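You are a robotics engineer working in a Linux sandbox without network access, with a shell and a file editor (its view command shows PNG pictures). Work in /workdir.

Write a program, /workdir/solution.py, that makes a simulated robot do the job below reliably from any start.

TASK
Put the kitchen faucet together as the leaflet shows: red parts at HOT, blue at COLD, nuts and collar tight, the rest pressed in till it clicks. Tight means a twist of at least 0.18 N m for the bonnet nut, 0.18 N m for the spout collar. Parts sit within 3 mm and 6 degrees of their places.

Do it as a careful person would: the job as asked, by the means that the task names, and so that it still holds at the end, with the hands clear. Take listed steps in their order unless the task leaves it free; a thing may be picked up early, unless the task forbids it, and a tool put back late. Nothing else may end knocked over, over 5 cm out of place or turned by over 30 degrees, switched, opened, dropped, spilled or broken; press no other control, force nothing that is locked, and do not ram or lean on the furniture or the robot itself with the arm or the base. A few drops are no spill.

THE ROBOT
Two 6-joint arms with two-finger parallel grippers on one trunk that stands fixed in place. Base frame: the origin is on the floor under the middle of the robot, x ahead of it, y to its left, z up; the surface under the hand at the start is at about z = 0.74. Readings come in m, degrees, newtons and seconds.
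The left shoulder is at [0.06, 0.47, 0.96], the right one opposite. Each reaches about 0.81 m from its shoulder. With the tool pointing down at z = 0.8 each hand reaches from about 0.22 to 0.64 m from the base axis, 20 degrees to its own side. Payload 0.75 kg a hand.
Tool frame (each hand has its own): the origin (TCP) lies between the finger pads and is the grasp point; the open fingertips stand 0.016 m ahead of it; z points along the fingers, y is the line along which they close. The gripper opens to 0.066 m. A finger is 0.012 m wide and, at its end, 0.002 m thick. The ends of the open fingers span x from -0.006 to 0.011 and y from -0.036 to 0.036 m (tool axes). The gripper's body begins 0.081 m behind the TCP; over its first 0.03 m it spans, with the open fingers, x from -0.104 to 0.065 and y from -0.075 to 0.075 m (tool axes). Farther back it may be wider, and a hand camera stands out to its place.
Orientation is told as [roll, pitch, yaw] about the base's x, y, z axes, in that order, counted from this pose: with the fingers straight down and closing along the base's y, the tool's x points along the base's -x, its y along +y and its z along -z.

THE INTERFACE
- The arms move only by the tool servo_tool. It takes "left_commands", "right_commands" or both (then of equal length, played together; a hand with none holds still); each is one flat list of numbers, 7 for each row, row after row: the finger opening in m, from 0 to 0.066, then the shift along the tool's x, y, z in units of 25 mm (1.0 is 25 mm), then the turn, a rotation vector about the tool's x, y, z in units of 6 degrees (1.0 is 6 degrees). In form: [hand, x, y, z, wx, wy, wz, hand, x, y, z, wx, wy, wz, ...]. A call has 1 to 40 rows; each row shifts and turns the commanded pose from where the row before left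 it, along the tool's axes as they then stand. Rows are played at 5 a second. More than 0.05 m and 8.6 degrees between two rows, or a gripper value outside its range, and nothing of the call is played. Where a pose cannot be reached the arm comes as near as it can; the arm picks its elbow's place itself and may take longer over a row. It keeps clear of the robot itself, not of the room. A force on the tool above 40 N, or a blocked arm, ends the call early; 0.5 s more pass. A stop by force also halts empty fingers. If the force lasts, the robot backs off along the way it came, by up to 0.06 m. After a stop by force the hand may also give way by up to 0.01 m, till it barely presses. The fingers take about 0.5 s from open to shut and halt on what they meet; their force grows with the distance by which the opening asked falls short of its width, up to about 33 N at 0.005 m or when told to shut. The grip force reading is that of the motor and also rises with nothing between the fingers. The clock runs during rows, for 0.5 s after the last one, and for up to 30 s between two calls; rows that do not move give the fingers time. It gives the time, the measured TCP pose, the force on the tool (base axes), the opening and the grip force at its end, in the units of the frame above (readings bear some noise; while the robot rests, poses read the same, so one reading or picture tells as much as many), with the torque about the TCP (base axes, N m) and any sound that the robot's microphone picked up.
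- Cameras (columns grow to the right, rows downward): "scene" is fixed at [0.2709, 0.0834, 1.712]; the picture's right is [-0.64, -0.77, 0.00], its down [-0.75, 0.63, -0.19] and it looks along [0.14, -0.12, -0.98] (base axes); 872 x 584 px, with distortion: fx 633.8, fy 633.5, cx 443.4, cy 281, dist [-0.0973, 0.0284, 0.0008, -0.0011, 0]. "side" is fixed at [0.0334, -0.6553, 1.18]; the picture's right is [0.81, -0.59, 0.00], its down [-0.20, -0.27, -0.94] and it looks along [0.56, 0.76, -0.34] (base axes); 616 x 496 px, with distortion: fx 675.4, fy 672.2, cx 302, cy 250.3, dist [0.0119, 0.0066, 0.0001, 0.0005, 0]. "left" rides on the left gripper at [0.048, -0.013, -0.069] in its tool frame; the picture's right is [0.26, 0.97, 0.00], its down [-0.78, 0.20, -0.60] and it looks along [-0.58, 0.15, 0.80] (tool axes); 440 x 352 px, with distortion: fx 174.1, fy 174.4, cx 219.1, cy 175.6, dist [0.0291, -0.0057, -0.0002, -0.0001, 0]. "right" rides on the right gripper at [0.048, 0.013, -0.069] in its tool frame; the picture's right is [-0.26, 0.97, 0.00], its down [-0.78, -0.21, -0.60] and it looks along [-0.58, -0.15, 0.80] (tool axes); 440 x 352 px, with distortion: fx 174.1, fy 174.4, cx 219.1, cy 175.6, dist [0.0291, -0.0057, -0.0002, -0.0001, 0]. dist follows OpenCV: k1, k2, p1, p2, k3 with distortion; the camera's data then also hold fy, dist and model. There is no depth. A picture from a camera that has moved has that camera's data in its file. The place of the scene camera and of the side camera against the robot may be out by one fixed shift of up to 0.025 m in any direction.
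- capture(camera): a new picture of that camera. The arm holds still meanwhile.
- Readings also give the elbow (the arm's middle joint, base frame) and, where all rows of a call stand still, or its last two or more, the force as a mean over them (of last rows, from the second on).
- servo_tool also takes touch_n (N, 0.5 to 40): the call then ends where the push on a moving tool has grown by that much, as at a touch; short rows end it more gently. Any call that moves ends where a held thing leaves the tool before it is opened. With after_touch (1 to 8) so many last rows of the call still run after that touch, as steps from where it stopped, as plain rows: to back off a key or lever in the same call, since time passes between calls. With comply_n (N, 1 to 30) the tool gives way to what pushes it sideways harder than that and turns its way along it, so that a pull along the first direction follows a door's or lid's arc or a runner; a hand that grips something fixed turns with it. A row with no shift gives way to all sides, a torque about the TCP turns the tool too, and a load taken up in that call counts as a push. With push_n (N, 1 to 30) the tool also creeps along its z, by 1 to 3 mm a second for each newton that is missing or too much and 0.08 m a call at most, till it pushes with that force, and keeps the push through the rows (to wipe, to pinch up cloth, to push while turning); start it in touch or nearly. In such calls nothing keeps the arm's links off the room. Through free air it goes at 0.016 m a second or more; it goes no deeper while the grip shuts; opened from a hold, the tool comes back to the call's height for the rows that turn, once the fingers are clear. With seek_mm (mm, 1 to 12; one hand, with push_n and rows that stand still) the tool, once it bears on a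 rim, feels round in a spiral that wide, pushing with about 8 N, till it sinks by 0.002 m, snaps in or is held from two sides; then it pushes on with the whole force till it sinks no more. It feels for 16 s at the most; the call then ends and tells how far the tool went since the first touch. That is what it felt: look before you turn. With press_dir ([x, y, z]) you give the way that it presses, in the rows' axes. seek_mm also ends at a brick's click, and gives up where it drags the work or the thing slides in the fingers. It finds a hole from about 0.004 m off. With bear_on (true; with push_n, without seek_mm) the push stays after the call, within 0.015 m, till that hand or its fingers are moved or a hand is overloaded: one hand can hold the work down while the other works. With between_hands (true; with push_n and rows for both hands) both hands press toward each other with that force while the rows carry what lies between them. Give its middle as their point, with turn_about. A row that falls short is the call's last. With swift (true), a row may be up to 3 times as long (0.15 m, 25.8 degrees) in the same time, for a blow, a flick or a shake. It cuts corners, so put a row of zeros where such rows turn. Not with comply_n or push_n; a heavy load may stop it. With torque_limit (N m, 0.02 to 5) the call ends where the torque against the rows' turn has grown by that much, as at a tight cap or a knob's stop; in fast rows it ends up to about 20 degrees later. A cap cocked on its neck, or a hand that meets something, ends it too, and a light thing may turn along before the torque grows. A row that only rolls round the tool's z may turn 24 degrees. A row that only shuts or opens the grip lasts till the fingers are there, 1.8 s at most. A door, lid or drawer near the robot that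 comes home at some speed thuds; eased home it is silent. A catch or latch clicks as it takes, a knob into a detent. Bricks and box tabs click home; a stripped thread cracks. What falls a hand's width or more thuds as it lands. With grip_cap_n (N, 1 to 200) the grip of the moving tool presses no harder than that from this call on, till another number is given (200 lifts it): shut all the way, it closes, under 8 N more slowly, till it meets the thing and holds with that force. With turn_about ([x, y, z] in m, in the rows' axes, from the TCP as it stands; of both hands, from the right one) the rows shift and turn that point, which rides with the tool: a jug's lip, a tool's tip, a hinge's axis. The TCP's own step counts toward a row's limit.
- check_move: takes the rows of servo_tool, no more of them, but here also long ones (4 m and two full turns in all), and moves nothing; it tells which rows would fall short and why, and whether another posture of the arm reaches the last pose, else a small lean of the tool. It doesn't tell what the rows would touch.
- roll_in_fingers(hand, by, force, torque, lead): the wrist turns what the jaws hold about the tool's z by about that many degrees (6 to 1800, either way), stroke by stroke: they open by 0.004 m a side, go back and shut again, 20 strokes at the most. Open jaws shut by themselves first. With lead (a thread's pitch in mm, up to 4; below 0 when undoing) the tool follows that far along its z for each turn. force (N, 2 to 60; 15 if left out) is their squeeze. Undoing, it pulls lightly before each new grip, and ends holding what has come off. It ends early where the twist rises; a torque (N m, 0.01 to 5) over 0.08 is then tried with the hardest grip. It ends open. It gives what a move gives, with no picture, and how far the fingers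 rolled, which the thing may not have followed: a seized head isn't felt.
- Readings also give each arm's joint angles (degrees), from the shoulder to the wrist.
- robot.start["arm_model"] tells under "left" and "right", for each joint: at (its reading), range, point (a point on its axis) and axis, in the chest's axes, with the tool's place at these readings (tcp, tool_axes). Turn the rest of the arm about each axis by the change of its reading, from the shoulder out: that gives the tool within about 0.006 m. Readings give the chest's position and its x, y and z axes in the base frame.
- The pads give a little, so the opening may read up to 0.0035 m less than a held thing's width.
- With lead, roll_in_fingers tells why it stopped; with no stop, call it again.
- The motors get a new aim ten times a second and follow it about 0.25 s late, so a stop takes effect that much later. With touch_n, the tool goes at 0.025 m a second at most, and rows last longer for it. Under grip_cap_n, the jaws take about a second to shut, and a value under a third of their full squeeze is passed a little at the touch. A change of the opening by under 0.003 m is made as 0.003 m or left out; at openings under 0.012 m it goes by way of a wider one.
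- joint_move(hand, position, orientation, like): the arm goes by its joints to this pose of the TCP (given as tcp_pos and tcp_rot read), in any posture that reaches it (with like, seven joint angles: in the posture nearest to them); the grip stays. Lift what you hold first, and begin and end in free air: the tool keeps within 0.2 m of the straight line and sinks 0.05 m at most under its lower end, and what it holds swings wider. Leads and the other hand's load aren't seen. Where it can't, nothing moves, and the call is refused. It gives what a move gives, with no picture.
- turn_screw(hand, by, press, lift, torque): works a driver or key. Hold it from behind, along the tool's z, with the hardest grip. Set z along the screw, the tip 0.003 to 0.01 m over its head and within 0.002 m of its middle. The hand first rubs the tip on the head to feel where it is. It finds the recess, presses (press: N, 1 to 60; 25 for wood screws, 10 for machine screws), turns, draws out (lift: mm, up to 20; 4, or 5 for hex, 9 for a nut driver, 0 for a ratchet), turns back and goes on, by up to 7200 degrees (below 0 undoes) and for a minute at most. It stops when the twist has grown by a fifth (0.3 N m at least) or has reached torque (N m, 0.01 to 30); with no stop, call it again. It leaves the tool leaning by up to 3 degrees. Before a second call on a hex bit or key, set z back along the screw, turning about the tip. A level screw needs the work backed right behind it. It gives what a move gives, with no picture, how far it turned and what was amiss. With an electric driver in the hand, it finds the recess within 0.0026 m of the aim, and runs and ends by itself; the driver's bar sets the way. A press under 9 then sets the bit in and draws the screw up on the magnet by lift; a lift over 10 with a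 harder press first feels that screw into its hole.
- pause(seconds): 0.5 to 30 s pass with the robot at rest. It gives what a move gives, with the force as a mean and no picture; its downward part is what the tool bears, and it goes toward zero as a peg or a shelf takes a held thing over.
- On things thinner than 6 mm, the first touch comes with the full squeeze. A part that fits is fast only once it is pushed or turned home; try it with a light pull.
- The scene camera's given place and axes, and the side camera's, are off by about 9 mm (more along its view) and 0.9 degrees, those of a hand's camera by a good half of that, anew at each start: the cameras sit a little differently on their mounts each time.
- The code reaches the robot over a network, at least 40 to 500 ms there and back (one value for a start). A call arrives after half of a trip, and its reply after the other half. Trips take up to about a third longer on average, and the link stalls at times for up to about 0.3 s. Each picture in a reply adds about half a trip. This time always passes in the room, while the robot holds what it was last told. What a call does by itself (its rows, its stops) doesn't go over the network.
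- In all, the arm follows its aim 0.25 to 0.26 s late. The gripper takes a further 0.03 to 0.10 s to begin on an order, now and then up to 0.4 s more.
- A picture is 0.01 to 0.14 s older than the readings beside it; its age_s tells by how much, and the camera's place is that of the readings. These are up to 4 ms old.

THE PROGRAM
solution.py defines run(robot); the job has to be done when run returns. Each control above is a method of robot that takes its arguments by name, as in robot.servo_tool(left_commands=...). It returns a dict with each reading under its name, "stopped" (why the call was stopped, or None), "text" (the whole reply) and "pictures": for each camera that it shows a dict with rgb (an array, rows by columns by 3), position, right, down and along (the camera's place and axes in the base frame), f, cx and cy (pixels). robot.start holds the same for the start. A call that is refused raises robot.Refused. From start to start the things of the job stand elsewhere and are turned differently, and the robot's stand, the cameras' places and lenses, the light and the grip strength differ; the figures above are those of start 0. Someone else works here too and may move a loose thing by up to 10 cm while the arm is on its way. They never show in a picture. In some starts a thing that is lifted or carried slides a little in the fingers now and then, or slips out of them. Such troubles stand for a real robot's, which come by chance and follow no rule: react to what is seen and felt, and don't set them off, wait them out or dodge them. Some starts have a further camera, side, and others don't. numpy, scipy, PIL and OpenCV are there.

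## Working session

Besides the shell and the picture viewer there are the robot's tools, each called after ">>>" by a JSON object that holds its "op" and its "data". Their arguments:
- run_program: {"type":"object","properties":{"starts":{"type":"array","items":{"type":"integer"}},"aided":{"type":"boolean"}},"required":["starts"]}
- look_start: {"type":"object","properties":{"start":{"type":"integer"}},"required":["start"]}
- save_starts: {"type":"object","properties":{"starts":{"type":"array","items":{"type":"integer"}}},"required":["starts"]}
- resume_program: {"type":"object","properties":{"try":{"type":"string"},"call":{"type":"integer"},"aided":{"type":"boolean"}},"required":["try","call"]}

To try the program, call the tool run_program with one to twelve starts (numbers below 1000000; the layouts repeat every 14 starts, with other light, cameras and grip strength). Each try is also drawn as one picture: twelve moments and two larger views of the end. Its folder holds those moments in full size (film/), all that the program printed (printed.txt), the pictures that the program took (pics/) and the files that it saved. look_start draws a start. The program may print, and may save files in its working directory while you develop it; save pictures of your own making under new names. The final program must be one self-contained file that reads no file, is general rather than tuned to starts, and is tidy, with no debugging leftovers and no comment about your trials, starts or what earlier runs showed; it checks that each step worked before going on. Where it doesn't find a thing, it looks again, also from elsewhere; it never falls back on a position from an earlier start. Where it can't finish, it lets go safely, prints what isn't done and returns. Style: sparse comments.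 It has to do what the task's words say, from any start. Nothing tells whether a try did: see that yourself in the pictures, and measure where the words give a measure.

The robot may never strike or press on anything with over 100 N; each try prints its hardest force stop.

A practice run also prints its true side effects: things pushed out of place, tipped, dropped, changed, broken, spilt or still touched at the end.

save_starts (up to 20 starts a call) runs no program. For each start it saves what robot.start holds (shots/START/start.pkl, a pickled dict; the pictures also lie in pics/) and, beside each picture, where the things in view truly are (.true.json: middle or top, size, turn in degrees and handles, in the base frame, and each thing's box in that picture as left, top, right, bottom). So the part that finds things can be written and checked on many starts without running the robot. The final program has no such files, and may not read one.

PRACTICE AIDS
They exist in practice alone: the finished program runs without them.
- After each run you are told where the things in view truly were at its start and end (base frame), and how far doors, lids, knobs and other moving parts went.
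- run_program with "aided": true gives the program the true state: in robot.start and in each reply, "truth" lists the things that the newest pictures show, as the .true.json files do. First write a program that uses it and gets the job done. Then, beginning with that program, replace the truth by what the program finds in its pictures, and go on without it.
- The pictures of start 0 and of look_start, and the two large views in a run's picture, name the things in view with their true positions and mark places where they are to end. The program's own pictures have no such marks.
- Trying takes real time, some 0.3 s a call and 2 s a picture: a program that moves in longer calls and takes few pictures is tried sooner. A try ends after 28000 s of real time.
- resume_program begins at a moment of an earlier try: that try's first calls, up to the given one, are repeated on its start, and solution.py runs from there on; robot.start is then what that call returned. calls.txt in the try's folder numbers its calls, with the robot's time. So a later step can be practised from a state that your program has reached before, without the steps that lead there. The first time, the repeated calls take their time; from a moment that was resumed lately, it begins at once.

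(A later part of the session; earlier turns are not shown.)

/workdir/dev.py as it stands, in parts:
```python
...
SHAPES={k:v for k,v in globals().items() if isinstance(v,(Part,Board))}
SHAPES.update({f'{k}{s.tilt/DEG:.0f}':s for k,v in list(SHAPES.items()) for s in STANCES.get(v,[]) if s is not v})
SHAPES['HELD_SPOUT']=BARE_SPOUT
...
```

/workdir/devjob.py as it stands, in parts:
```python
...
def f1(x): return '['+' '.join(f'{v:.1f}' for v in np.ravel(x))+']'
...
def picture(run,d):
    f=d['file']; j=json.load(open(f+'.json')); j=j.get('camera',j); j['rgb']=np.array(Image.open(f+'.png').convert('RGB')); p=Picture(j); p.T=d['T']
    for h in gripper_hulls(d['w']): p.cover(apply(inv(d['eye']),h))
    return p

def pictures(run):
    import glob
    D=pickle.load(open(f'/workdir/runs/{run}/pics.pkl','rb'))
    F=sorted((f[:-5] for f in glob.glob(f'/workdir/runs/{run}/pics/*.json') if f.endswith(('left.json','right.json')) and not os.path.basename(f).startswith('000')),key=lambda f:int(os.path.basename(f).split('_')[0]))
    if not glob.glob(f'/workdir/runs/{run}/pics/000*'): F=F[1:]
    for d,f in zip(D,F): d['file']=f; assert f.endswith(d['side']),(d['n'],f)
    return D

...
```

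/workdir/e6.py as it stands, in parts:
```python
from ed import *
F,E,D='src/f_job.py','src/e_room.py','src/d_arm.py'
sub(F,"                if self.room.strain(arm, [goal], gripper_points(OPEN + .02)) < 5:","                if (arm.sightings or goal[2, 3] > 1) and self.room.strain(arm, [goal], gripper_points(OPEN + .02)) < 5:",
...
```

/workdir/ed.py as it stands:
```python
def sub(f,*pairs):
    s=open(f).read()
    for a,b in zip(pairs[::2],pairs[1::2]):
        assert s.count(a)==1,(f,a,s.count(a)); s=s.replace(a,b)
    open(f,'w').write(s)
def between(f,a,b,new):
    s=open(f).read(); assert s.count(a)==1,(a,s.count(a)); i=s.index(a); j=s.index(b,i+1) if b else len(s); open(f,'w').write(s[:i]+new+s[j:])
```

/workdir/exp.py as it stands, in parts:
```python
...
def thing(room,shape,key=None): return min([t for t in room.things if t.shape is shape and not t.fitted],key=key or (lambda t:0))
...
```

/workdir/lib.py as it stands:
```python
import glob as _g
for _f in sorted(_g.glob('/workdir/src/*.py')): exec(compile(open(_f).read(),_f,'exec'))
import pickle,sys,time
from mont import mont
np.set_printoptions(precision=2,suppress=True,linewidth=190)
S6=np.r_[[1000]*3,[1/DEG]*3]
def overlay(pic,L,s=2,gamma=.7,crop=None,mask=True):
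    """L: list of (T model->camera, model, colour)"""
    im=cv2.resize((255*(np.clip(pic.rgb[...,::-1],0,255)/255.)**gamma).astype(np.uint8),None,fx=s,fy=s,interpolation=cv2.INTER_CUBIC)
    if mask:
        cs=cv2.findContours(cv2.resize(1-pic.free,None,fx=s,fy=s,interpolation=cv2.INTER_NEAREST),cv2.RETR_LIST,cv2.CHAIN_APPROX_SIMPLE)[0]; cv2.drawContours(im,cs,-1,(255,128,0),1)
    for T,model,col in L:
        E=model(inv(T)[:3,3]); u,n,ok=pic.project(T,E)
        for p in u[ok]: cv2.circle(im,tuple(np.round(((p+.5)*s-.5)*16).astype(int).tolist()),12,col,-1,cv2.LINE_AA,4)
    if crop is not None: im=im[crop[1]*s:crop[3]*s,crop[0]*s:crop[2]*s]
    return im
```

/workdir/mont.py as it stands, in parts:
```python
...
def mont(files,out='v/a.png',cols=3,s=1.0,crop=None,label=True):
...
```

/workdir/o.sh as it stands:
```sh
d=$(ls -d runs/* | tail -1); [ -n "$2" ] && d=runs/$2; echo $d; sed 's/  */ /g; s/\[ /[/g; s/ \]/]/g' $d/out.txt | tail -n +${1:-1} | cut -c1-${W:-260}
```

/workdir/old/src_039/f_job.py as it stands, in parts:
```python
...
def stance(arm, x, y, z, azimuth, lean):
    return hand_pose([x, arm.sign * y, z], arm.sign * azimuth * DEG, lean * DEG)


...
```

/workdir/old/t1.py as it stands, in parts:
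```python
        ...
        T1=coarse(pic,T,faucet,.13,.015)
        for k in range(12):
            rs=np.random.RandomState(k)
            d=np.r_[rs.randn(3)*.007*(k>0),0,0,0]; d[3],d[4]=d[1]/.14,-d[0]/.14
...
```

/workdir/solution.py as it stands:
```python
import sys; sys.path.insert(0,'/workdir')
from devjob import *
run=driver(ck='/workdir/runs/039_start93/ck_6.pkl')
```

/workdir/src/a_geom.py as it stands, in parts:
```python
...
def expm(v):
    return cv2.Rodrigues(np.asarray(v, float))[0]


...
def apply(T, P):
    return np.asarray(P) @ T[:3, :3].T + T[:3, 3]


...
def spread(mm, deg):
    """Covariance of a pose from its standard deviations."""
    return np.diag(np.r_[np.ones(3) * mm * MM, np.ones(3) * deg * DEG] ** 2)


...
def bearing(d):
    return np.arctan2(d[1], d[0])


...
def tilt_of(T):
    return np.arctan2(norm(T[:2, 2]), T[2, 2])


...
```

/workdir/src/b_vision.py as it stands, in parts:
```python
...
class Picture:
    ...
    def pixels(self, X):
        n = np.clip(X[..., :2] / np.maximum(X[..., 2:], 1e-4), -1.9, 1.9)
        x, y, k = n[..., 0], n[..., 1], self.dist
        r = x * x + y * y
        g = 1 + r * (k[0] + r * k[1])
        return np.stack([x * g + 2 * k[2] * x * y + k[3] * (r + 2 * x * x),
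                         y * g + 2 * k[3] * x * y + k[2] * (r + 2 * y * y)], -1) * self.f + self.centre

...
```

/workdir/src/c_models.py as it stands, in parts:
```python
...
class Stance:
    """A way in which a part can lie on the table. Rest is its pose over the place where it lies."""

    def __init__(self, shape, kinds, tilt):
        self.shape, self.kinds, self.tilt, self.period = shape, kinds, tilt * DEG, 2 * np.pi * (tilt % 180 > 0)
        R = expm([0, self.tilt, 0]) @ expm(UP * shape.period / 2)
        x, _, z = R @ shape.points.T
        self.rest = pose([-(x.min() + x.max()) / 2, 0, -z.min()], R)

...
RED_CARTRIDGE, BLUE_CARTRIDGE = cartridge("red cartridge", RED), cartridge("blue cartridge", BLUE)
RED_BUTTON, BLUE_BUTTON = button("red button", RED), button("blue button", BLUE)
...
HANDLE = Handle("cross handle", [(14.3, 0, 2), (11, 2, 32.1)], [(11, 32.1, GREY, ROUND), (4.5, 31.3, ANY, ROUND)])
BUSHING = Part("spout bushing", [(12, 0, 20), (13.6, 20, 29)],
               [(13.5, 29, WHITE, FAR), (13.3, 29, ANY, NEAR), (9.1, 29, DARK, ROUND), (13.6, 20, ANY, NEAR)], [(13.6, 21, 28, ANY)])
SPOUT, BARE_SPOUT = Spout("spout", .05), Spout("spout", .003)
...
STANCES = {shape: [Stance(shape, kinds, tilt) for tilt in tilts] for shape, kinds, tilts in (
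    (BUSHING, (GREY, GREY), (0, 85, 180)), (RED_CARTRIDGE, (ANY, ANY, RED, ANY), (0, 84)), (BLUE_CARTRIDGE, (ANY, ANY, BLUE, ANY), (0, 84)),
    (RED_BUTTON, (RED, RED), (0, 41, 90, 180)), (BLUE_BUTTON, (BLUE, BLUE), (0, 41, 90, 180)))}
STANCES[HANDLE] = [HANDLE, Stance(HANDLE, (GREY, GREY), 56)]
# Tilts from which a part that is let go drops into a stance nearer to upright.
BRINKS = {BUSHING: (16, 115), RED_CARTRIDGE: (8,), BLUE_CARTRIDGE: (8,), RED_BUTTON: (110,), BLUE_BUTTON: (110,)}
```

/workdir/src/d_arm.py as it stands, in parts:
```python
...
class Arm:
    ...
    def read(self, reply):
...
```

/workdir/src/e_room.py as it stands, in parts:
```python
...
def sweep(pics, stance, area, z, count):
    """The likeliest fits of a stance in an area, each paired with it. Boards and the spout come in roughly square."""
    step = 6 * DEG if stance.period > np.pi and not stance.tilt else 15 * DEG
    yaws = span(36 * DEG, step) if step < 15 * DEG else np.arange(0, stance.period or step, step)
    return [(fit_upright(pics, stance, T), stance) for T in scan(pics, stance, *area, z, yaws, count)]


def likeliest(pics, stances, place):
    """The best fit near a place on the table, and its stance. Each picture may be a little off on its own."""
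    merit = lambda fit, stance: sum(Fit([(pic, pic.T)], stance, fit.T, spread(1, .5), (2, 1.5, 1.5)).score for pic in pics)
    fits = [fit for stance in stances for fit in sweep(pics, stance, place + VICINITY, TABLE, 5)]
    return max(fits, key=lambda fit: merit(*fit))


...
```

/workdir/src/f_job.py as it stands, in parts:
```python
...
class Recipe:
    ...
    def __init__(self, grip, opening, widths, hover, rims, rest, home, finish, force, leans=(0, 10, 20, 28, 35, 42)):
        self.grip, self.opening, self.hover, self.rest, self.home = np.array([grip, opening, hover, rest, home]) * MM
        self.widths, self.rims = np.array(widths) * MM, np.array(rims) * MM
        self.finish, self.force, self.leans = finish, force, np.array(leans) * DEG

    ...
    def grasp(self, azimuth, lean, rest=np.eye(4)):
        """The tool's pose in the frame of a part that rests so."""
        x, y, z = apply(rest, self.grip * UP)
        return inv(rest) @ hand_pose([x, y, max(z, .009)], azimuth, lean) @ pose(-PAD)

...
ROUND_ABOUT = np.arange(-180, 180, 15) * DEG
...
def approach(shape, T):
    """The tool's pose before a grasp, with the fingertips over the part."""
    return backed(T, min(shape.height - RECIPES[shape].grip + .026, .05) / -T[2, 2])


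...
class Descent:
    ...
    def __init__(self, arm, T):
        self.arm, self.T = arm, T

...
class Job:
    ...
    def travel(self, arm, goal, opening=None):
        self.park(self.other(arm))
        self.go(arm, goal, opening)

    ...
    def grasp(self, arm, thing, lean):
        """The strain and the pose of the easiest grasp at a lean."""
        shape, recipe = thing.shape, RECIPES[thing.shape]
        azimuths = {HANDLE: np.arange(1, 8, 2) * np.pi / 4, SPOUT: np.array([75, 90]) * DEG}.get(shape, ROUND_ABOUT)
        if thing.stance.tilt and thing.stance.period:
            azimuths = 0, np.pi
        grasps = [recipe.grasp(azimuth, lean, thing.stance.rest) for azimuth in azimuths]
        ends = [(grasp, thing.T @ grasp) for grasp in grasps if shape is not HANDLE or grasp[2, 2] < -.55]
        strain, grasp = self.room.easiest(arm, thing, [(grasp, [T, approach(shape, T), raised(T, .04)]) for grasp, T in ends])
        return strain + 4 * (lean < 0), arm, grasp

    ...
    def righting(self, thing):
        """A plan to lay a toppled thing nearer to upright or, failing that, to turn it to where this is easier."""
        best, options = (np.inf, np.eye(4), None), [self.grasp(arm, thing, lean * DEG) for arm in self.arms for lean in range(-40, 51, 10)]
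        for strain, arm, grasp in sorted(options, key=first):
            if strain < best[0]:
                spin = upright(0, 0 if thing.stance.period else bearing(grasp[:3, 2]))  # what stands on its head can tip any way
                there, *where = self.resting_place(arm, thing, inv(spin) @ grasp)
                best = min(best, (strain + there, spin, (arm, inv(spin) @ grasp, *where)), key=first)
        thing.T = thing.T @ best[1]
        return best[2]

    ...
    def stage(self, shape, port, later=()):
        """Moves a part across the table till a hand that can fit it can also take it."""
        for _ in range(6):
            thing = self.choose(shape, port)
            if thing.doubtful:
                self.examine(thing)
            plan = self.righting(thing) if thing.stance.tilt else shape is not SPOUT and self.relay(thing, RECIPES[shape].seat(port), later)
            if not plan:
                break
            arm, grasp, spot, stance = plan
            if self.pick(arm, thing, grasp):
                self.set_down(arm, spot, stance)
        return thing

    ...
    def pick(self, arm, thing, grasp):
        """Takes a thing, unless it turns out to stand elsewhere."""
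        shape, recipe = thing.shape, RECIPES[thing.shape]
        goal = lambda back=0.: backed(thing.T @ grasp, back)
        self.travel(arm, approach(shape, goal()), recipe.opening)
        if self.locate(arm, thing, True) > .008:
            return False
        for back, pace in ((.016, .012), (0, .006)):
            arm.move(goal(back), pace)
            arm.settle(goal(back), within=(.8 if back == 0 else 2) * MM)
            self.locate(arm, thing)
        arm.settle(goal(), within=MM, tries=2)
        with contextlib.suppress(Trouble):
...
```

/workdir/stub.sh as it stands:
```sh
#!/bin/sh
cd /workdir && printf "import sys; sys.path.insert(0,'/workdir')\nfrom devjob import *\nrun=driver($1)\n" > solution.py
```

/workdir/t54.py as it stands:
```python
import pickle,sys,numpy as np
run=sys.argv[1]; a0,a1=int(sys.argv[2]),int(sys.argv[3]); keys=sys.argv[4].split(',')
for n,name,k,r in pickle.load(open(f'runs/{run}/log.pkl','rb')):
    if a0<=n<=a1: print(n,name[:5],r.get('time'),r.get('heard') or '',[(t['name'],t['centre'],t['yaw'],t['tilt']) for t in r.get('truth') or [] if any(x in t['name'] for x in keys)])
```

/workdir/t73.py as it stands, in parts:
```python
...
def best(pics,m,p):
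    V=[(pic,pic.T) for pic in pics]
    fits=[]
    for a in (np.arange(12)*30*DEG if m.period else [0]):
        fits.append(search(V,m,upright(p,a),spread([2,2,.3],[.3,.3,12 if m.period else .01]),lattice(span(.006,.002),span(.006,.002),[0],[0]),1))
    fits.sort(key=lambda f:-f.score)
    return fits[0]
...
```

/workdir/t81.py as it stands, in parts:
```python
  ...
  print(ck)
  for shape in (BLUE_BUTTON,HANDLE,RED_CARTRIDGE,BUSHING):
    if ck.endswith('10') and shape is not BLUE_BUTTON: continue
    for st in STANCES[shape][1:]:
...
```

View /workdir/v/a.png

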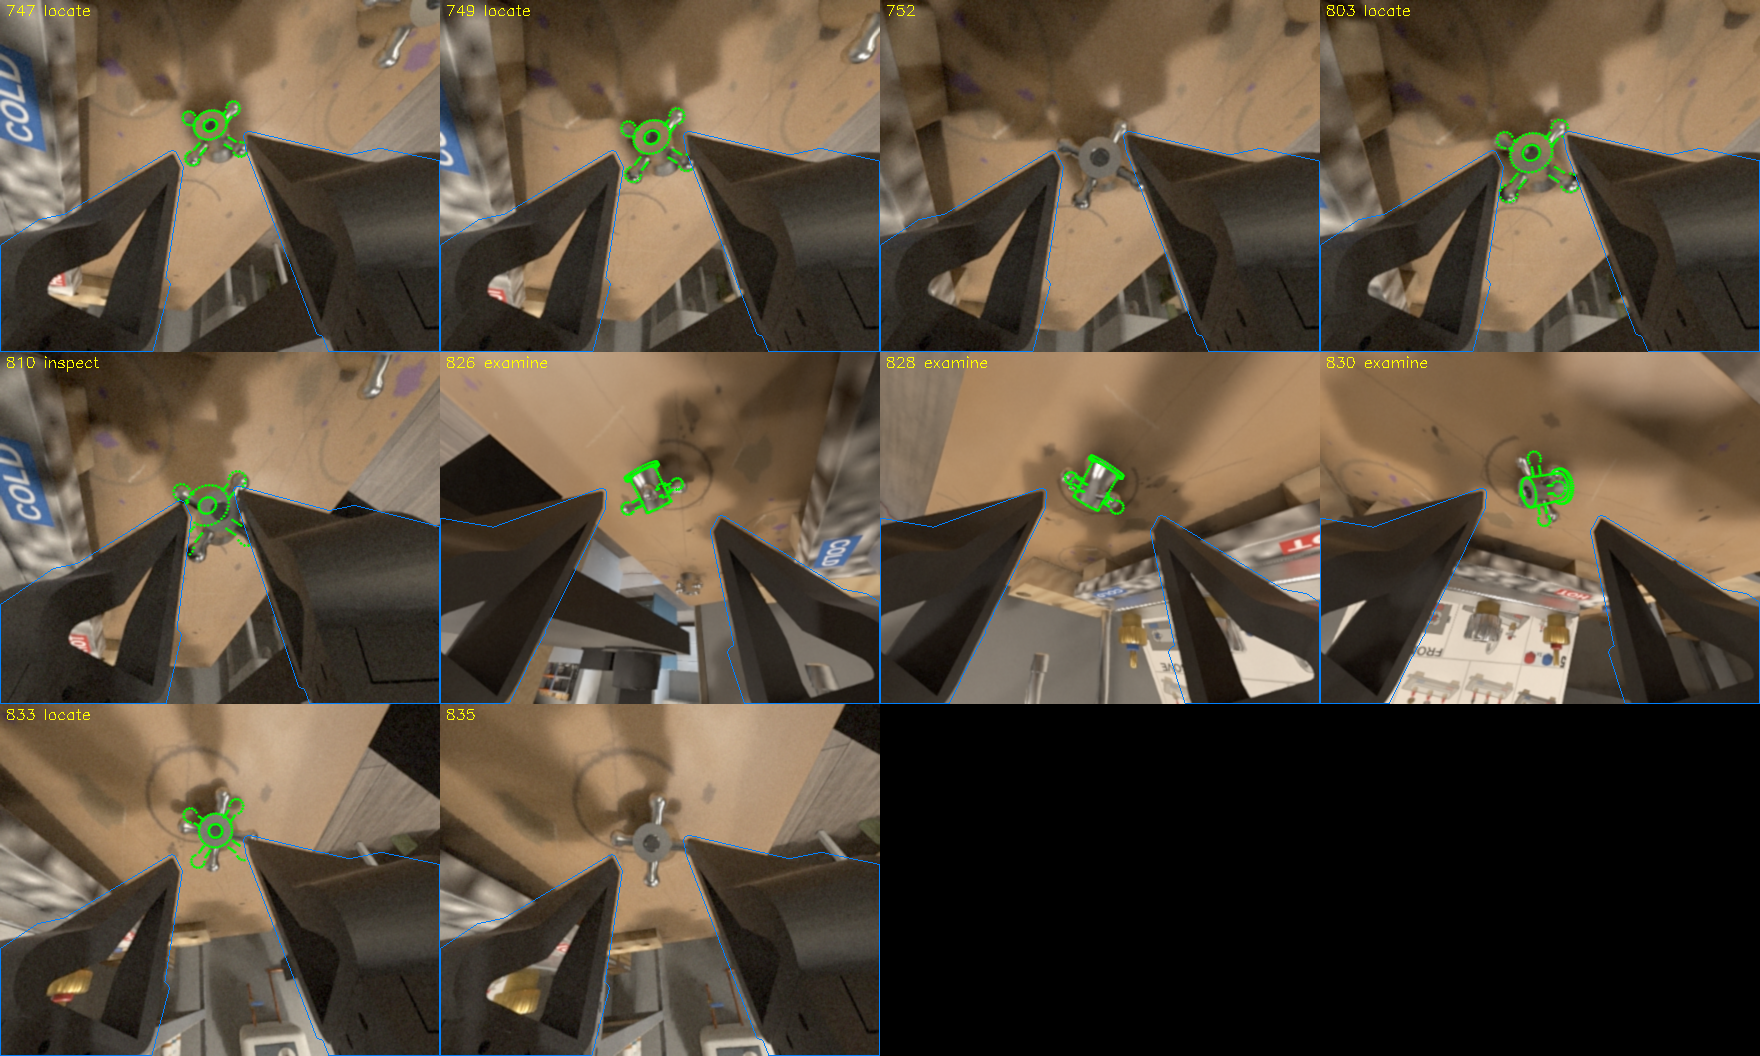

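```bash
cd /workdir; python - <<'E'
from ed import *
sub('src/c_models.py','def __init__(self, shape, kinds, tilt):','def __init__(self, shape, kinds, tilt, spin=0):',
'R = expm([0, self.tilt, 0]) @ expm(UP * shape.period / 2)','R = expm([0, self.tilt, 0]) @ expm(UP * spin * DEG)',
'STANCES[HANDLE] = [HANDLE, Stance(HANDLE, (GREY, GREY), 56)]','STANCES[HANDLE] = [HANDLE, Stance(HANDLE, (GREY, GREY), 45), Stance(HANDLE, (GREY, GREY), 56, 45)]',
'BRINKS = {BUSHING: (16, 115), ','BRINKS = {BUSHING: (16, 115), HANDLE: (18,), ')
between('src/f_job.py','''        azimuths = {HANDLE: np.arange''','''        strain, grasp = self.room.easiest''','''        if shape.period:
            grasps = [recipe.grasp(azimuth * DEG, lean) for azimuth in ((75, 90) if shape is SPOUT else (45, 135, 225, 315))]
        else:
            grasps = [recipe.grasp(azimuth, lean, thing.stance.rest) for azimuth in ((0, np.pi) if thing.stance.period else ROUND_ABOUT)]
        ends = [(grasp, thing.T @ grasp) for grasp in grasps]
''')
sub('src/f_job.py','self.travel(arm, approach(shape, goal()), recipe.opening)','self.travel(arm, approach(shape, goal()), recipe.opening + .01 * (thing.stance.tilt > 0))')
s=open('t81.py').read().replace("for shape in (BLUE_BUTTON,HANDLE,RED_CARTRIDGE,BUSHING):","for shape in (HANDLE,):").replace("if ck.endswith('10') and shape is not BLUE_BUTTON: continue","").replace('range(6):\n        while','range(12):\n        while')
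open('t84.py','w').write(s)
E
grep -n "period" src/*.py | cut -c1-170; timeout 570 python t84.py | sed 's/[lr]-[0-9]*,[-0-9]*,[-0-9]*://g'
```

```text
src/a_geom.py:64:def wrap(a, period=2 * np.pi):
src/a_geom.py:65:    return (a + period / 2) % period - period / 2
src/c_models.py:104:    period, tilt, rest = 0., 0., np.eye(4)
src/c_models.py:140:    period = np.pi / 2
src/c_models.py:165:    period, tube, seal, bend, shoulder, outlet = 2 * np.pi, .0089, .0203, .055, .1515, np.array([-.11, 0, 0])
src/c_models.py:215:        self.shape, self.kinds, self.tilt, self.period = shape, kinds, tilt * DEG, 2 * np.pi * (tilt % 180 > 0)
src/c_models.py:236:    period, tilt, rest = 2 * np.pi, 0., np.eye(4)
src/e_room.py:60:            near = abs(P - thing.p).max(1) < (.3 if thing.shape.period > np.pi else .11)
src/e_room.py:134:    return Fit(views, stance, T, spread([3, 3, .3], [1 if stance is SPOUT else .3] * 2 + [8 if stance.period else .01]))
src/e_room.py:139:    step = 6 * DEG if stance.period > np.pi and not stance.tilt else 15 * DEG
src/e_room.py:140:    yaws = span(36 * DEG, step) if step < 15 * DEG else np.arange(0, stance.period or step, step)
src/f_job.py:309:        fit = search([(pic, pic.T)], thing.shape, home, spread([.4, .4, 3], [.5, .5, 4 if thing.shape.period else .01]), rises)
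src/f_job.py:320:        yaws = np.arange(0, 2 * np.pi, thing.shape.period) if thing.shape.period and not stance else ROUND_ABOUT
src/f_job.py:329:        if shape.period:
src/f_job.py:332:            grasps = [recipe.grasp(azimuth, lean, thing.stance.rest) for azimuth in ((0, np.pi) if thing.stance.period else ROUND_ABOUT)]
src/f_job.py:383:                spin = upright(0, 0 if thing.stance.period else bearing(grasp[:3, 2]))  # what stands on its head can tip any way
039_start83/ck_10
  cross handle 45 X | 0(33>20) | 0(30>40) | 0(33>20) | 0(33>20) | 0(33>50) | 0(30>30) | 0(30>30) | X | 0(30>30) | 0(38>10) | 0(38>10) 11s
  cross handle 56 0(36>20) | 0(16>40) | 0(16>40) | 0(16>40) | 0(16>40) | 0(6>50) | 0(26>30) | 0(6>50) | 0(6>50) | 0(16>40) | 0(26>30) | 0(16>40) 9s
039_start93/ck_1
  cross handle 45 0(33>20) | 0(30>40) | 0(38>10) | 0(30>30) | 0(38>10) | 0(33>20) | 0(30>40) | 0(33>20) | X | 0(33>20) | 0(33>20) | 0(30>30) 12s
  cross handle 56 0(16>40) | 0(36>20) | 0(26>30) | 0(36>20) | X | 0(26>30) | 0(26>30) | 0(16>40) | 0(26>30) | 0(16>40) | 0(16>40) | X 9s
```

```bash
cd /workdir; sed -i 's/for lean in range(-40, 51, 10)\]/for lean in range(-60, 61, 10)]/' src/f_job.py; timeout 570 python t84.py | sed 's/[lr]-[0-9]*,[-0-9]*,[-0-9]*://g'; cat > t85.py <<'E'
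from devjob import *
run='041_start93'; D=pictures(run)
for ns in ((826,828,830),(740,742,744)):
    P=[picture(run,d) for d in D if d['n'] in ns]
    f,st=likeliest(P,STANCES[HANDLE],np.array([-.171,0]) if ns[0]>800 else np.array([-.15,-.11])); print(len(P),st.tilt/DEG,f.quality,f.support,f1(f.T[:3,3]*1000))
P=[picture(run,d) for d in D if 836<d['n']<=871]; print(len(P))
for st in STANCES[HANDLE]:
    print(round(st.tilt/DEG),[(f1(f.T[:2,3]*1000),round(f.quality,2),round(f.support)) for f,_ in sweep(P,st,BENCH,TABLE,4)])
E
python t85.py
```

```text
039_start83/ck_10
  cross handle 45 X | 0(33>20) | 0(30>40) | 0(33>20) | 0(33>20) | 0(38>60) | 0(30>30) | 0(30>30) | 0(38>60) | 0(30>30) | 0(38>10) | 0(38>10) 16s
  cross handle 56 0(36>20) | 0(16>40) | 0(16>40) | 0(16>40) | 0(16>40) | 0(4>60) | 0(26>30) | 0(6>50) | 0(6>50) | 0(16>40) | 0(26>30) | 0(16>40) 15s
039_start93/ck_1
  cross handle 45 0(33>20) | 0(30>40) | 0(38>10) | 0(30>30) | 0(38>10) | 0(33>20) | 0(30>40) | 0(33>20) | 0(38>60) | 0(33>20) | 0(33>20) | 0(30>30) 16s
  cross handle 56 0(16>40) | 0(36>20) | 0(26>30) | 0(36>20) | 0(6>50) | 0(26>30) | 0(26>30) | 0(16>40) | 0(26>30) | 0(16>40) | 0(16>40) | 0(4>60) 15s
3 56.0 0.3165823888866713 184.88411510981604 [-170.9 -3.4 739.9]
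1 45.0 0.3538924853661522 71.84017452932889 [-152.7 -122.2 740.0]
16
0 [('[-208.7 -218.4]', np.float64(0.63), 340), ('[46.0 246.6]', np.float64(0.21), 203), ('[51.1 245.9]', np.float64(0.23), 222), ('[49.9 246.2]', np.float64(0.26), 252)]
45 [('[52.9 247.8]', np.float64(0.18), 273), ('[52.2 265.3]', np.float64(0.24), 315), ('[46.9 252.7]', np.float64(0.17), 268), ('[-171.3 -8.1]', np.float64(0.33), 482)]
56 [('[42.9 255.3]', np.float64(0.23), 344), ('[60.5 255.6]', np.float64(0.25), 326), ('[49.6 261.4]', np.float64(0.21), 268), ('[60.3 241.4]', np.float64(0.23), 288)]
```

```bash
cd /workdir; cat > t86.py <<'E'
from devjob import *
run='041_start93'; D=pictures(run); ims=[]
for ns,p in (((826,828,830,833,835),(-.171,-.005)),((740,741,742,743,744,747,749),(-.149,-.113))):
    P=[picture(run,d) for d in D if d['n'] in ns]; views=[(q,q.T) for q in P]; best=[]
    for st in STANCES[HANDLE][1:]:
      for f,_ in sweep(P,st,np.array(p)+VICINITY,TABLE,4):
        g=f
        for k in range(3): g=Fit(views,st,g.T,spread(3,6))
        best.append((g.score,g,st,f))
    _,g,st,f=max(best,key=first); T=g.T@st.rest
    print(len(P),st.tilt/DEG,'q',round(f.quality,2),'->',round(g.quality,2),'foot z',(T[2,3]-TABLE)*1000,'model',st.rest[2,3]*1000,'tilt',tilt_of(T)/DEG,'spin',bearing(-T[2,:3])/DEG,'balls z',f1((apply(T,HANDLE.balls)[:,2]-TABLE)*1000))
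    for q in P[:5]:
        u=q.pixels(apply(inv(q.T),apply(T,[0,0,.016]))).astype(int); im=overlay(q,[(inv(q.T)@g.T,st,(0,255,0))],4,mask=False); im=cv2.copyMakeBorder(im,200,200,200,200,0)
        ims.append(im[u[1]*4:u[1]*4+400,u[0]*4:u[0]*4+400])
mont(ims,cols=5)
E
rm -f v/*.png; python t86.py
```

```text
5 45.0 q 0.29 -> 0.38 foot z 7.846431350281513 model 10.11162697096763 tilt 44.517027940386114 spin 10.63311554790558 balls z [7.2 20.5 39.9 26.6]
4 56.0 q 0.43 -> 0.5 foot z 10.726868976858261 model 11.451279872817244 tilt 57.23410530785434 spin -48.27916266693878 balls z [9.4 37.5 35.9 7.8]
```

View /workdir/v/a.png

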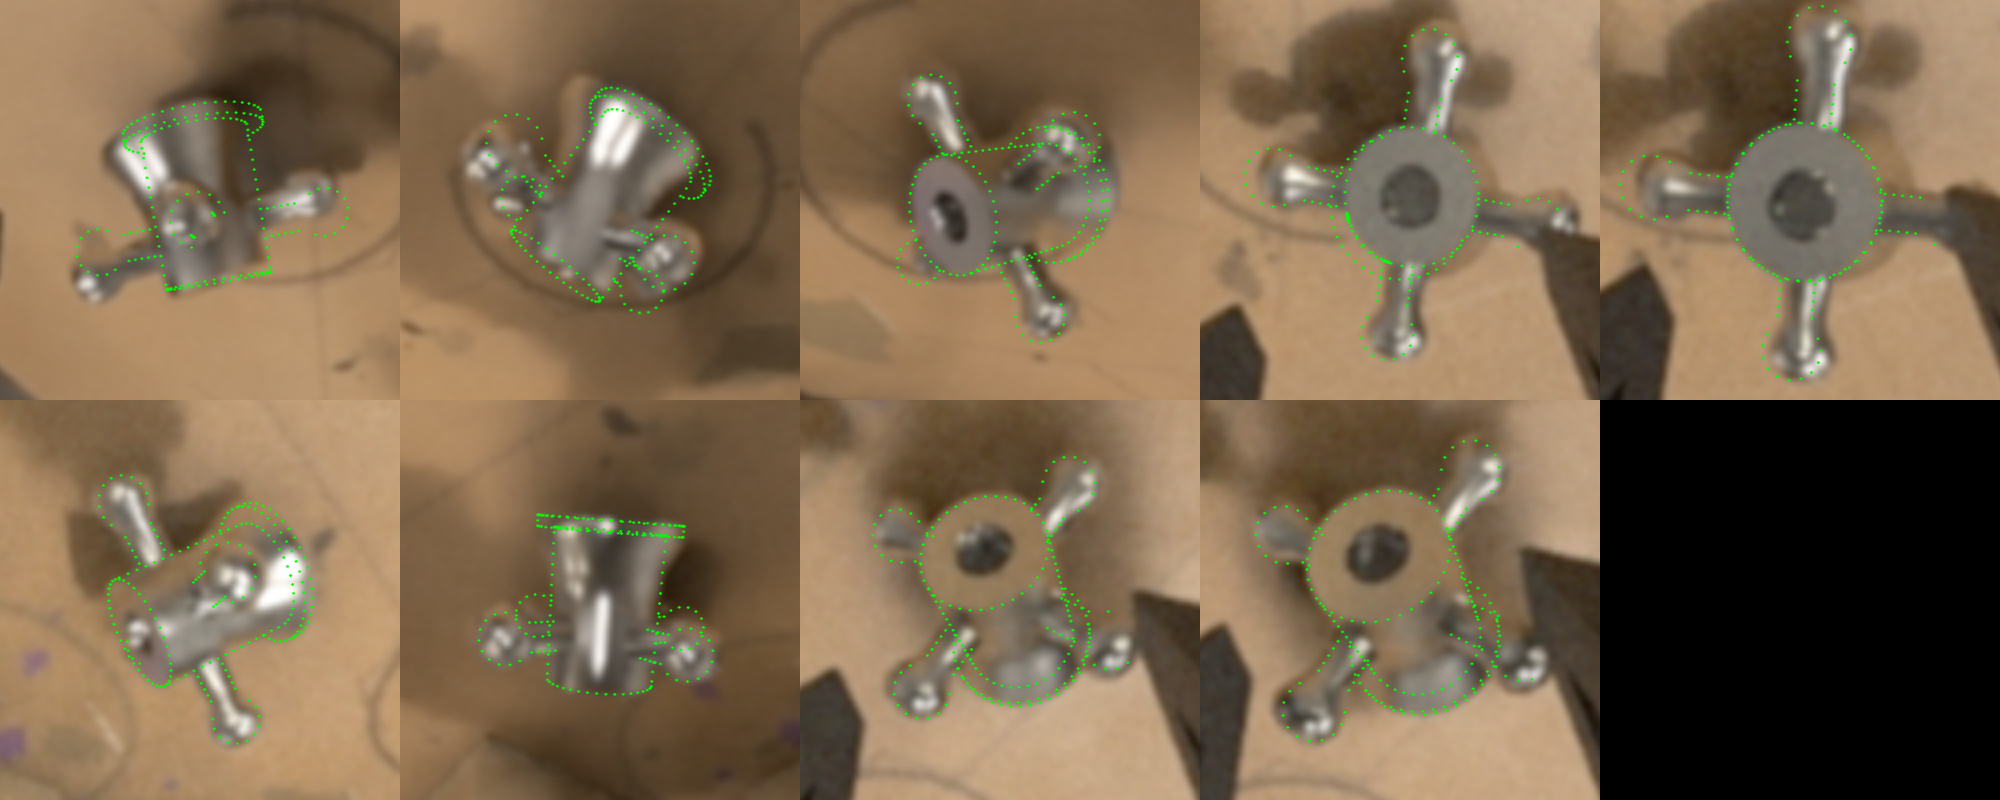

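```bash
cd /workdir; python - <<'E'
from ed import *
sub('src/c_models.py','STANCES[HANDLE] = [HANDLE, Stance(HANDLE, (GREY, GREY), 45), Stance(HANDLE, (GREY, GREY), 56, 45)]','STANCES[HANDLE] = [HANDLE] + [Stance(HANDLE, (GREY, GREY), *angles) for angles in ((45, 11), (45, -11), (56, 45))]')
sub('src/e_room.py','''    return Fit(views, stance, T, spread([3, 3, .3], [1 if stance is SPOUT else .3] * 2 + [8 if stance.period else .01]))''','''    play = 1 if stance is SPOUT or stance.tilt else .3
    return Fit(views, stance, T, spread([3, 3, 1 if stance.tilt else .3], [play, play, 8 if stance.period else .01]))''')
sub('dev.py',"f'{k}{s.tilt/DEG:.0f}':s for k,v in list(SHAPES.items()) for s in STANCES.get(v,[]) if s is not v","f'{k}{s.tilt/DEG:.0f}'+'b'*(i==2 and v is HANDLE):s for k,v in list(SHAPES.items()) for i,s in enumerate(STANCES.get(v,[])) if s is not v")
sub('t85.py','(740,742,744)','(739,741,743,744,740,742)')
E
time python t85.py
```

```text
3 45.0 0.45544520528246984 283.7423628909787 [-171.3 -8.1 738.3]
3 56.0 0.40841431437347575 246.2738315672059 [-148.6 -113.4 739.0]
16
0 [('[-208.7 -218.4]', np.float64(0.63), 340), ('[46.0 246.6]', np.float64(0.21), 203), ('[51.1 245.9]', np.float64(0.23), 222), ('[49.9 246.2]', np.float64(0.26), 252)]
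45 [('[53.2 247.6]', np.float64(0.19), 294), ('[55.8 266.0]', np.float64(0.24), 310), ('[47.3 252.9]', np.float64(0.16), 251), ('[62.7 253.2]', np.float64(0.19), 234)]
45 [('[-171.8 -8.0]', np.float64(0.46), 678), ('[52.6 247.4]', np.float64(0.18), 263), ('[50.6 264.6]', np.float64(0.22), 288), ('[57.5 251.8]', np.float64(0.21), 270)]
56 [('[42.9 255.0]', np.float64(0.23), 354), ('[61.0 256.1]', np.float64(0.26), 343), ('[49.5 261.1]', np.float64(0.21), 272), ('[60.6 241.6]', np.float64(0.23), 287)]
real	2m29.187s
user	2m28.689s
sys	0m0.535s
```

>>> {"op": "resume_program", "data": {"try": "039_start93", "call": 690, "aided": true}}

```text
start 93: the program ran to its end; ended at 1821 s after 361 calls; force stops 0; side effects: none; picture: runs/042_start93/film.png
truly, at the start (base frame, m): red valve cartridge middle [0.416, 0.257, 0.772], turned -92.0 degrees; blue valve cartridge middle [0.471, 0.255, 0.772], turned -92.0 degrees; spout bushing middle [0.4, -0.236, 0.778], turned -85.0 degrees; bonnet nut middle [0.427, 0.128, 0.749], turned -73.0 degrees; bonnet nut middle [0.337, 0.136, 0.749], turned -77.0 degrees; cross handle middle [0.342, -0.071, 0.756], turned -118.0 degrees; cross handle middle [0.3, -0.219, 0.756], turned -69.0 degrees; red index button middle [0.52, 0.252, 0.76], turned -92.0 degrees; blue index button middle [0.565, 0.25, 0.76], turned -92.0 degrees; spout collar middle [0.405, 0.016, 0.752], turned -69.0 degrees; gooseneck spout middle [0.491, -0.194, 0.852], turned -85.0 degrees; cartridge board middle [0.488, 0.254, 0.749], turned -92.0 degrees; spout board middle [0.474, -0.213, 0.762], turned -85.0 degrees; faucet leaflet middle [0.715, 0.016, 0.873], turned -89.0 degrees
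truly, at the end (base frame, m): red valve cartridge middle [0.51, 0.102, 0.838], turned -106.0 degrees; blue valve cartridge middle [0.51, -0.102, 0.838], turned 159.0 degrees; bonnet nut middle [0.51, -0.102, 0.834], turned 157.0 degrees; bonnet nut middle [0.51, 0.101, 0.834], turned -90.0 degrees; cross handle middle [0.51, 0.101, 0.866], turned 178.0 degrees; cross handle middle [0.51, -0.102, 0.866], turned -89.0 degrees; red index button middle [0.51, 0.101, 0.885], turned -120.0 degrees; blue index button middle [0.51, -0.102, 0.885], turned -165.0 degrees; spout collar middle [0.51, 0.0, 0.837], turned -116.0 degrees; gooseneck spout middle [0.455, 0.0, 0.918], turned -90.0 degrees; spout board middle [0.47, -0.216, 0.762], turned -86.0 degrees; cartridge board middle [0.486, 0.254, 0.749], turned -93.0 degrees
done 11
```

```bash
cd /workdir; W=190 sh o.sh 1 042_start93 | grep "TROUBLE\|STOP\|GAVE\|EXAMINE\|stock\|STEP\|pick \|set_down\|CHECK\|SLID" | cut -d' ' -f1,3- | head -50
```

```text
690 STEP 6 spout cpu 0
690 pick left cross handle [-167.6 -71.5 740.0] az -72 lean 20 strain 0.3
705 set_down [-166.7 51.6 740.0] tilt 0
707 inspect-SLID reg[0.0 0.3 -0.0] q 0.60 s 61 d [-0.6 -0.0 1.0 0.3 -6.3 1.6] w 25.8 foot[-163.9 49.9 -65.7] tilt[-3.3 5.3] yaw 73.6 | true-est [-0.7 -0.1 -5.3] yaw -17 tilt 7
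715 pick left blue button [56.0 250.8 753.0] az -17 lean 10 strain 3.5
727 inspect-SLID reg- q 0.83 s 17 d [1.4 -0.1 -2.4 0.0 -0.1 -0.0] w 17.3 foot[51.4 149.3 -42.1] tilt[-0.1 0.3] | true-est [0.8 0.2 -2.9] yaw -3 tilt 0
727 set_down [-220.0 -51.6 740.0] tilt 0
739 pick right spout [36.9 -188.6 742.0] az 95 lean 45 strain 3.2
793 inspect-SLID reg[-0.1 0.0 -0.0] q 0.53 s 240 d [2.3 -0.2 1.1 -0.1 2.3 0.3] w 17.1 foot[0.3 -2.2 -21.9] tilt[0.1 2.3] yaw -0.1 | true-est [2.6 5.3 0.9] yaw 1 tilt 2
807 inspect-SLID reg[-0.0 -0.0 0.0] q 0.59 s 269 d [-0.5 -0.1 0.3 0.2 0.6 0.5] w 17.1 foot[-0.1 -0.3 -20.7] tilt[1.0 2.1] yaw 1.1 | true-est [4.1 3.4 0.7] yaw 1 tilt 2
827 CHECK spout reg[-0.2 -0.2 -0.2] rise -0.6 q 0.65 yaw 0.5 | true-est [2.0 0.1 0.0] yaw 0 tilt 0
827 STEP 7 cross handle cpu 32
827 pick left cross handle [-166.4 51.5 740.0] az 30 lean 20 strain 1.6
867 CHECK cross handle reg[0.1 -0.1 -0.2] rise 0.8 q 0.70 yaw 0.3 | true-est [0.3 -0.5 0.3] yaw 268 tilt 0
867 STEP 8 cross handle cpu 35
867 pick right cross handle [-208.6 -218.9 740.0] az 68 lean 10 strain 0.2
886 STOP stopped in row 6 (right hand): the held thing left the tool; the commanded pose is now the measured one 
887 TROUBLE cross handle: stopped in row 6 (right hand): the held thing left the tool; the commanded pose is now the measured one
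911 stock 10 pics: cartridge board [-24.9 254.2 740.3], spout board [-39.5 -216.4 740.1], cross handle [-153.5 -40.7 750.8] TILT 56, red button [6.8 252.4 753.0], blue button [-218.0 -
919 EXAMINE cross handle 3 views -> tilt 56 [-153.7 -39.9 751.4] | true-est [-11.7 6.8 -34.4] yaw 116 tilt 56
919 pick right cross handle [-153.7 -39.9 751.4] az 146 lean 17 strain 0.8
936 set_down [-140.0 -51.6 740.0] tilt 0
939 inspect-SLID reg- q 0.50 s 45 d [5.9 0.2 1.3 -0.3 -0.8 -0.6] w 21.1 foot[-145.1 50.0 -70.8] tilt[-0.2 0.7] yaw 15.4 | true-est [1.7 -1.5 -2.2] yaw -72 tilt 3
951 EXAMINE cross handle 3 views -> tilt 0 [-136.8 -53.1 739.8] | true-est [0.4 0.0 0.2] yaw -73 tilt 0
951 pick right cross handle [-136.8 -53.1 739.8] az -30 lean 35 strain 2.5
986 CHECK cross handle reg[-0.2 0.3 -0.1] rise 0.4 q 0.49 yaw 88.9 | true-est [0.6 -0.3 0.3] yaw 1 tilt 0
986 STEP 9 red button cpu 217
986 pick left red button [6.8 252.4 753.0] az -18 lean 10 strain 2.8
1017 CHECK red button reg[-0.1 0.1 0.4] rise -0.0 q 0.71 yaw -30.3 | true-est [0.3 -0.5 -0.3] yaw -30 tilt 0
1017 STEP 10 blue button cpu 221
1024 EXAMINE blue button 3 views -> tilt 0 [-218.0 -53.1 739.4] | true-est [0.6 -0.1 0.6] yaw -60 tilt 0
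1024 pick right blue button [-218.0 -53.1 739.4] az 60 lean 20 strain 0.3
1047 CHECK blue button reg[-0.1 0.1 -0.3] rise -0.6 q 0.58 yaw -15.0 | true-est [0.6 -0.3 -0.3] yaw -75 tilt 0
```

```bash
cd /workdir; W=200 sh o.sh 1 042_start93 | grep -v "way \|TRUTH" | cut -d' ' -f1,3- | awk '$1>=876 && $1<=951'; python t54.py 042_start93 880 888 handle | cut -c1-200; rm -rf old/src_042; cp -r src old/src_042; ./stub.sh
```

```text
878 locate reg[0.0 0.2 -0.1] q 0.51 s 67 alt [] d [-0.2 -0.0 2.4] | true-est [0.1 -0.4 0.1] yaw 21 tilt 0
882 grip r F[1.5 0.7 -0.0] Mz 0.05 w 25.3 31.3 
885 inspect reg[-0.3 0.0 0.1] q 0.57 s 56 d [-0.3 -0.1 -0.2 0.3 0.2 1.7] w 25.3 foot[-208.8 -115.8 -55.8] tilt[0.1 0.5] yaw 19.8 | true-est [0.6 0.3 -0.2] yaw 21 tilt 0
886 STOP stopped in row 6 (right hand): the held thing left the tool; the commanded pose is now the measured one 
887 TROUBLE cross handle: stopped in row 6 (right hand): the held thing left the tool; the commanded pose is now the measured one
911 stock 10 pics: cartridge board [-24.9 254.2 740.3], spout board [-39.5 -216.4 740.1], cross handle [-153.5 -40.7 750.8] TILT 56, red button [6.8 252.4 753.0], blue button [-218.0 -52.7 739.9
919 EXAMINE cross handle 3 views -> tilt 56 [-153.7 -39.9 751.4] | true-est [-11.7 6.8 -34.4] yaw 116 tilt 56
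919 pick right cross handle [-153.7 -39.9 751.4] az 146 lean 17 strain 0.8
921 locate reg- q 0.48 s 100 alt [4.8 3.3] d [-0.4 -0.0 1.0] | true-est [-11.6 6.4 -34.9] yaw 116 tilt 56
923 locate reg- q 0.45 s 95 alt [] d [0.2 -0.0 -0.0] | true-est [-11.8 6.6 -34.6] yaw 116 tilt 56
929 locate reg- q 0.40 s 82 alt [] d [0.8 0.5 -0.9] | true-est [-11.2 7.3 -34.4] yaw 116 tilt 56
933 grip r F[3.3 8.0 0.1] Mz -0.10 w 21.1 32.3 
936 inspect reg- q 0.32 s 25 d [-0.3 -0.1 -1.0 -0.3 0.0 -0.4] w 21.1 foot[-152.5 -36.9 -43.8] tilt[-39.8 26.7] yaw -149.5 | true-est [-8.0 4.8 -34.2] yaw 115 tilt 50
936 set_down [-140.0 -51.6 740.0] tilt 0
939 inspect-SLID reg- q 0.50 s 45 d [5.9 0.2 1.3 -0.3 -0.8 -0.6] w 21.1 foot[-145.1 50.0 -70.8] tilt[-0.2 0.7] yaw 15.4 | true-est [1.7 -1.5 -2.2] yaw -72 tilt 3
944 set down
951 EXAMINE cross handle 3 views -> tilt 0 [-136.8 -53.1 739.8] | true-est [0.4 0.0 0.2] yaw -73 tilt 0
951 pick right cross handle [-136.8 -53.1 739.8] az -30 lean 35 strain 2.5
880 servo 1466.9  [('cross handle', [0.51, 0.101, 0.866], 178.0, 0), ('cross handle', [0.3, -0.219, 0.756], -69.0, 0)]
881 servo 1469.3  [('cross handle', [0.51, 0.101, 0.866], 178.0, 0), ('cross handle', [0.299, -0.218, 0.756], -69.0, 0)]
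882 servo 1470.5  [('cross handle', [0.51, 0.101, 0.866], 178.0, 0), ('cross handle', [0.299, -0.218, 0.756], -69.0, 0)]
883 servo 1472.1  [('cross handle', [0.51, 0.101, 0.866], 178.0, 0), ('cross handle', [0.3, -0.217, 0.775], -69.0, 1)]
884 servo 1473.7  [('cross handle', [0.51, 0.101, 0.866], 178.0, 0), ('cross handle', [0.301, -0.217, 0.795], -69.0, 0)]
885 captu None  [('cross handle', [0.51, 0.101, 0.866], 178.0, 0), ('cross handle', [0.301, -0.217, 0.795], -69.0, 0)]
886 servo 1477.8  [('cross handle', [0.51, 0.101, 0.866], 178.0, 0), ('cross handle', [0.345, -0.033, 0.76], 26.0, 55)]
887 joint 1478.7  [('cross handle', [0.51, 0.101, 0.866], 178.0, 0), ('cross handle', [0.344, -0.033, 0.76], 26.0, 56)]
888 servo 1480.9  [('cross handle', [0.51, 0.101, 0.866], 178.0, 0), ('cross handle', [0.344, -0.033, 0.76], 26.0, 56)]
```

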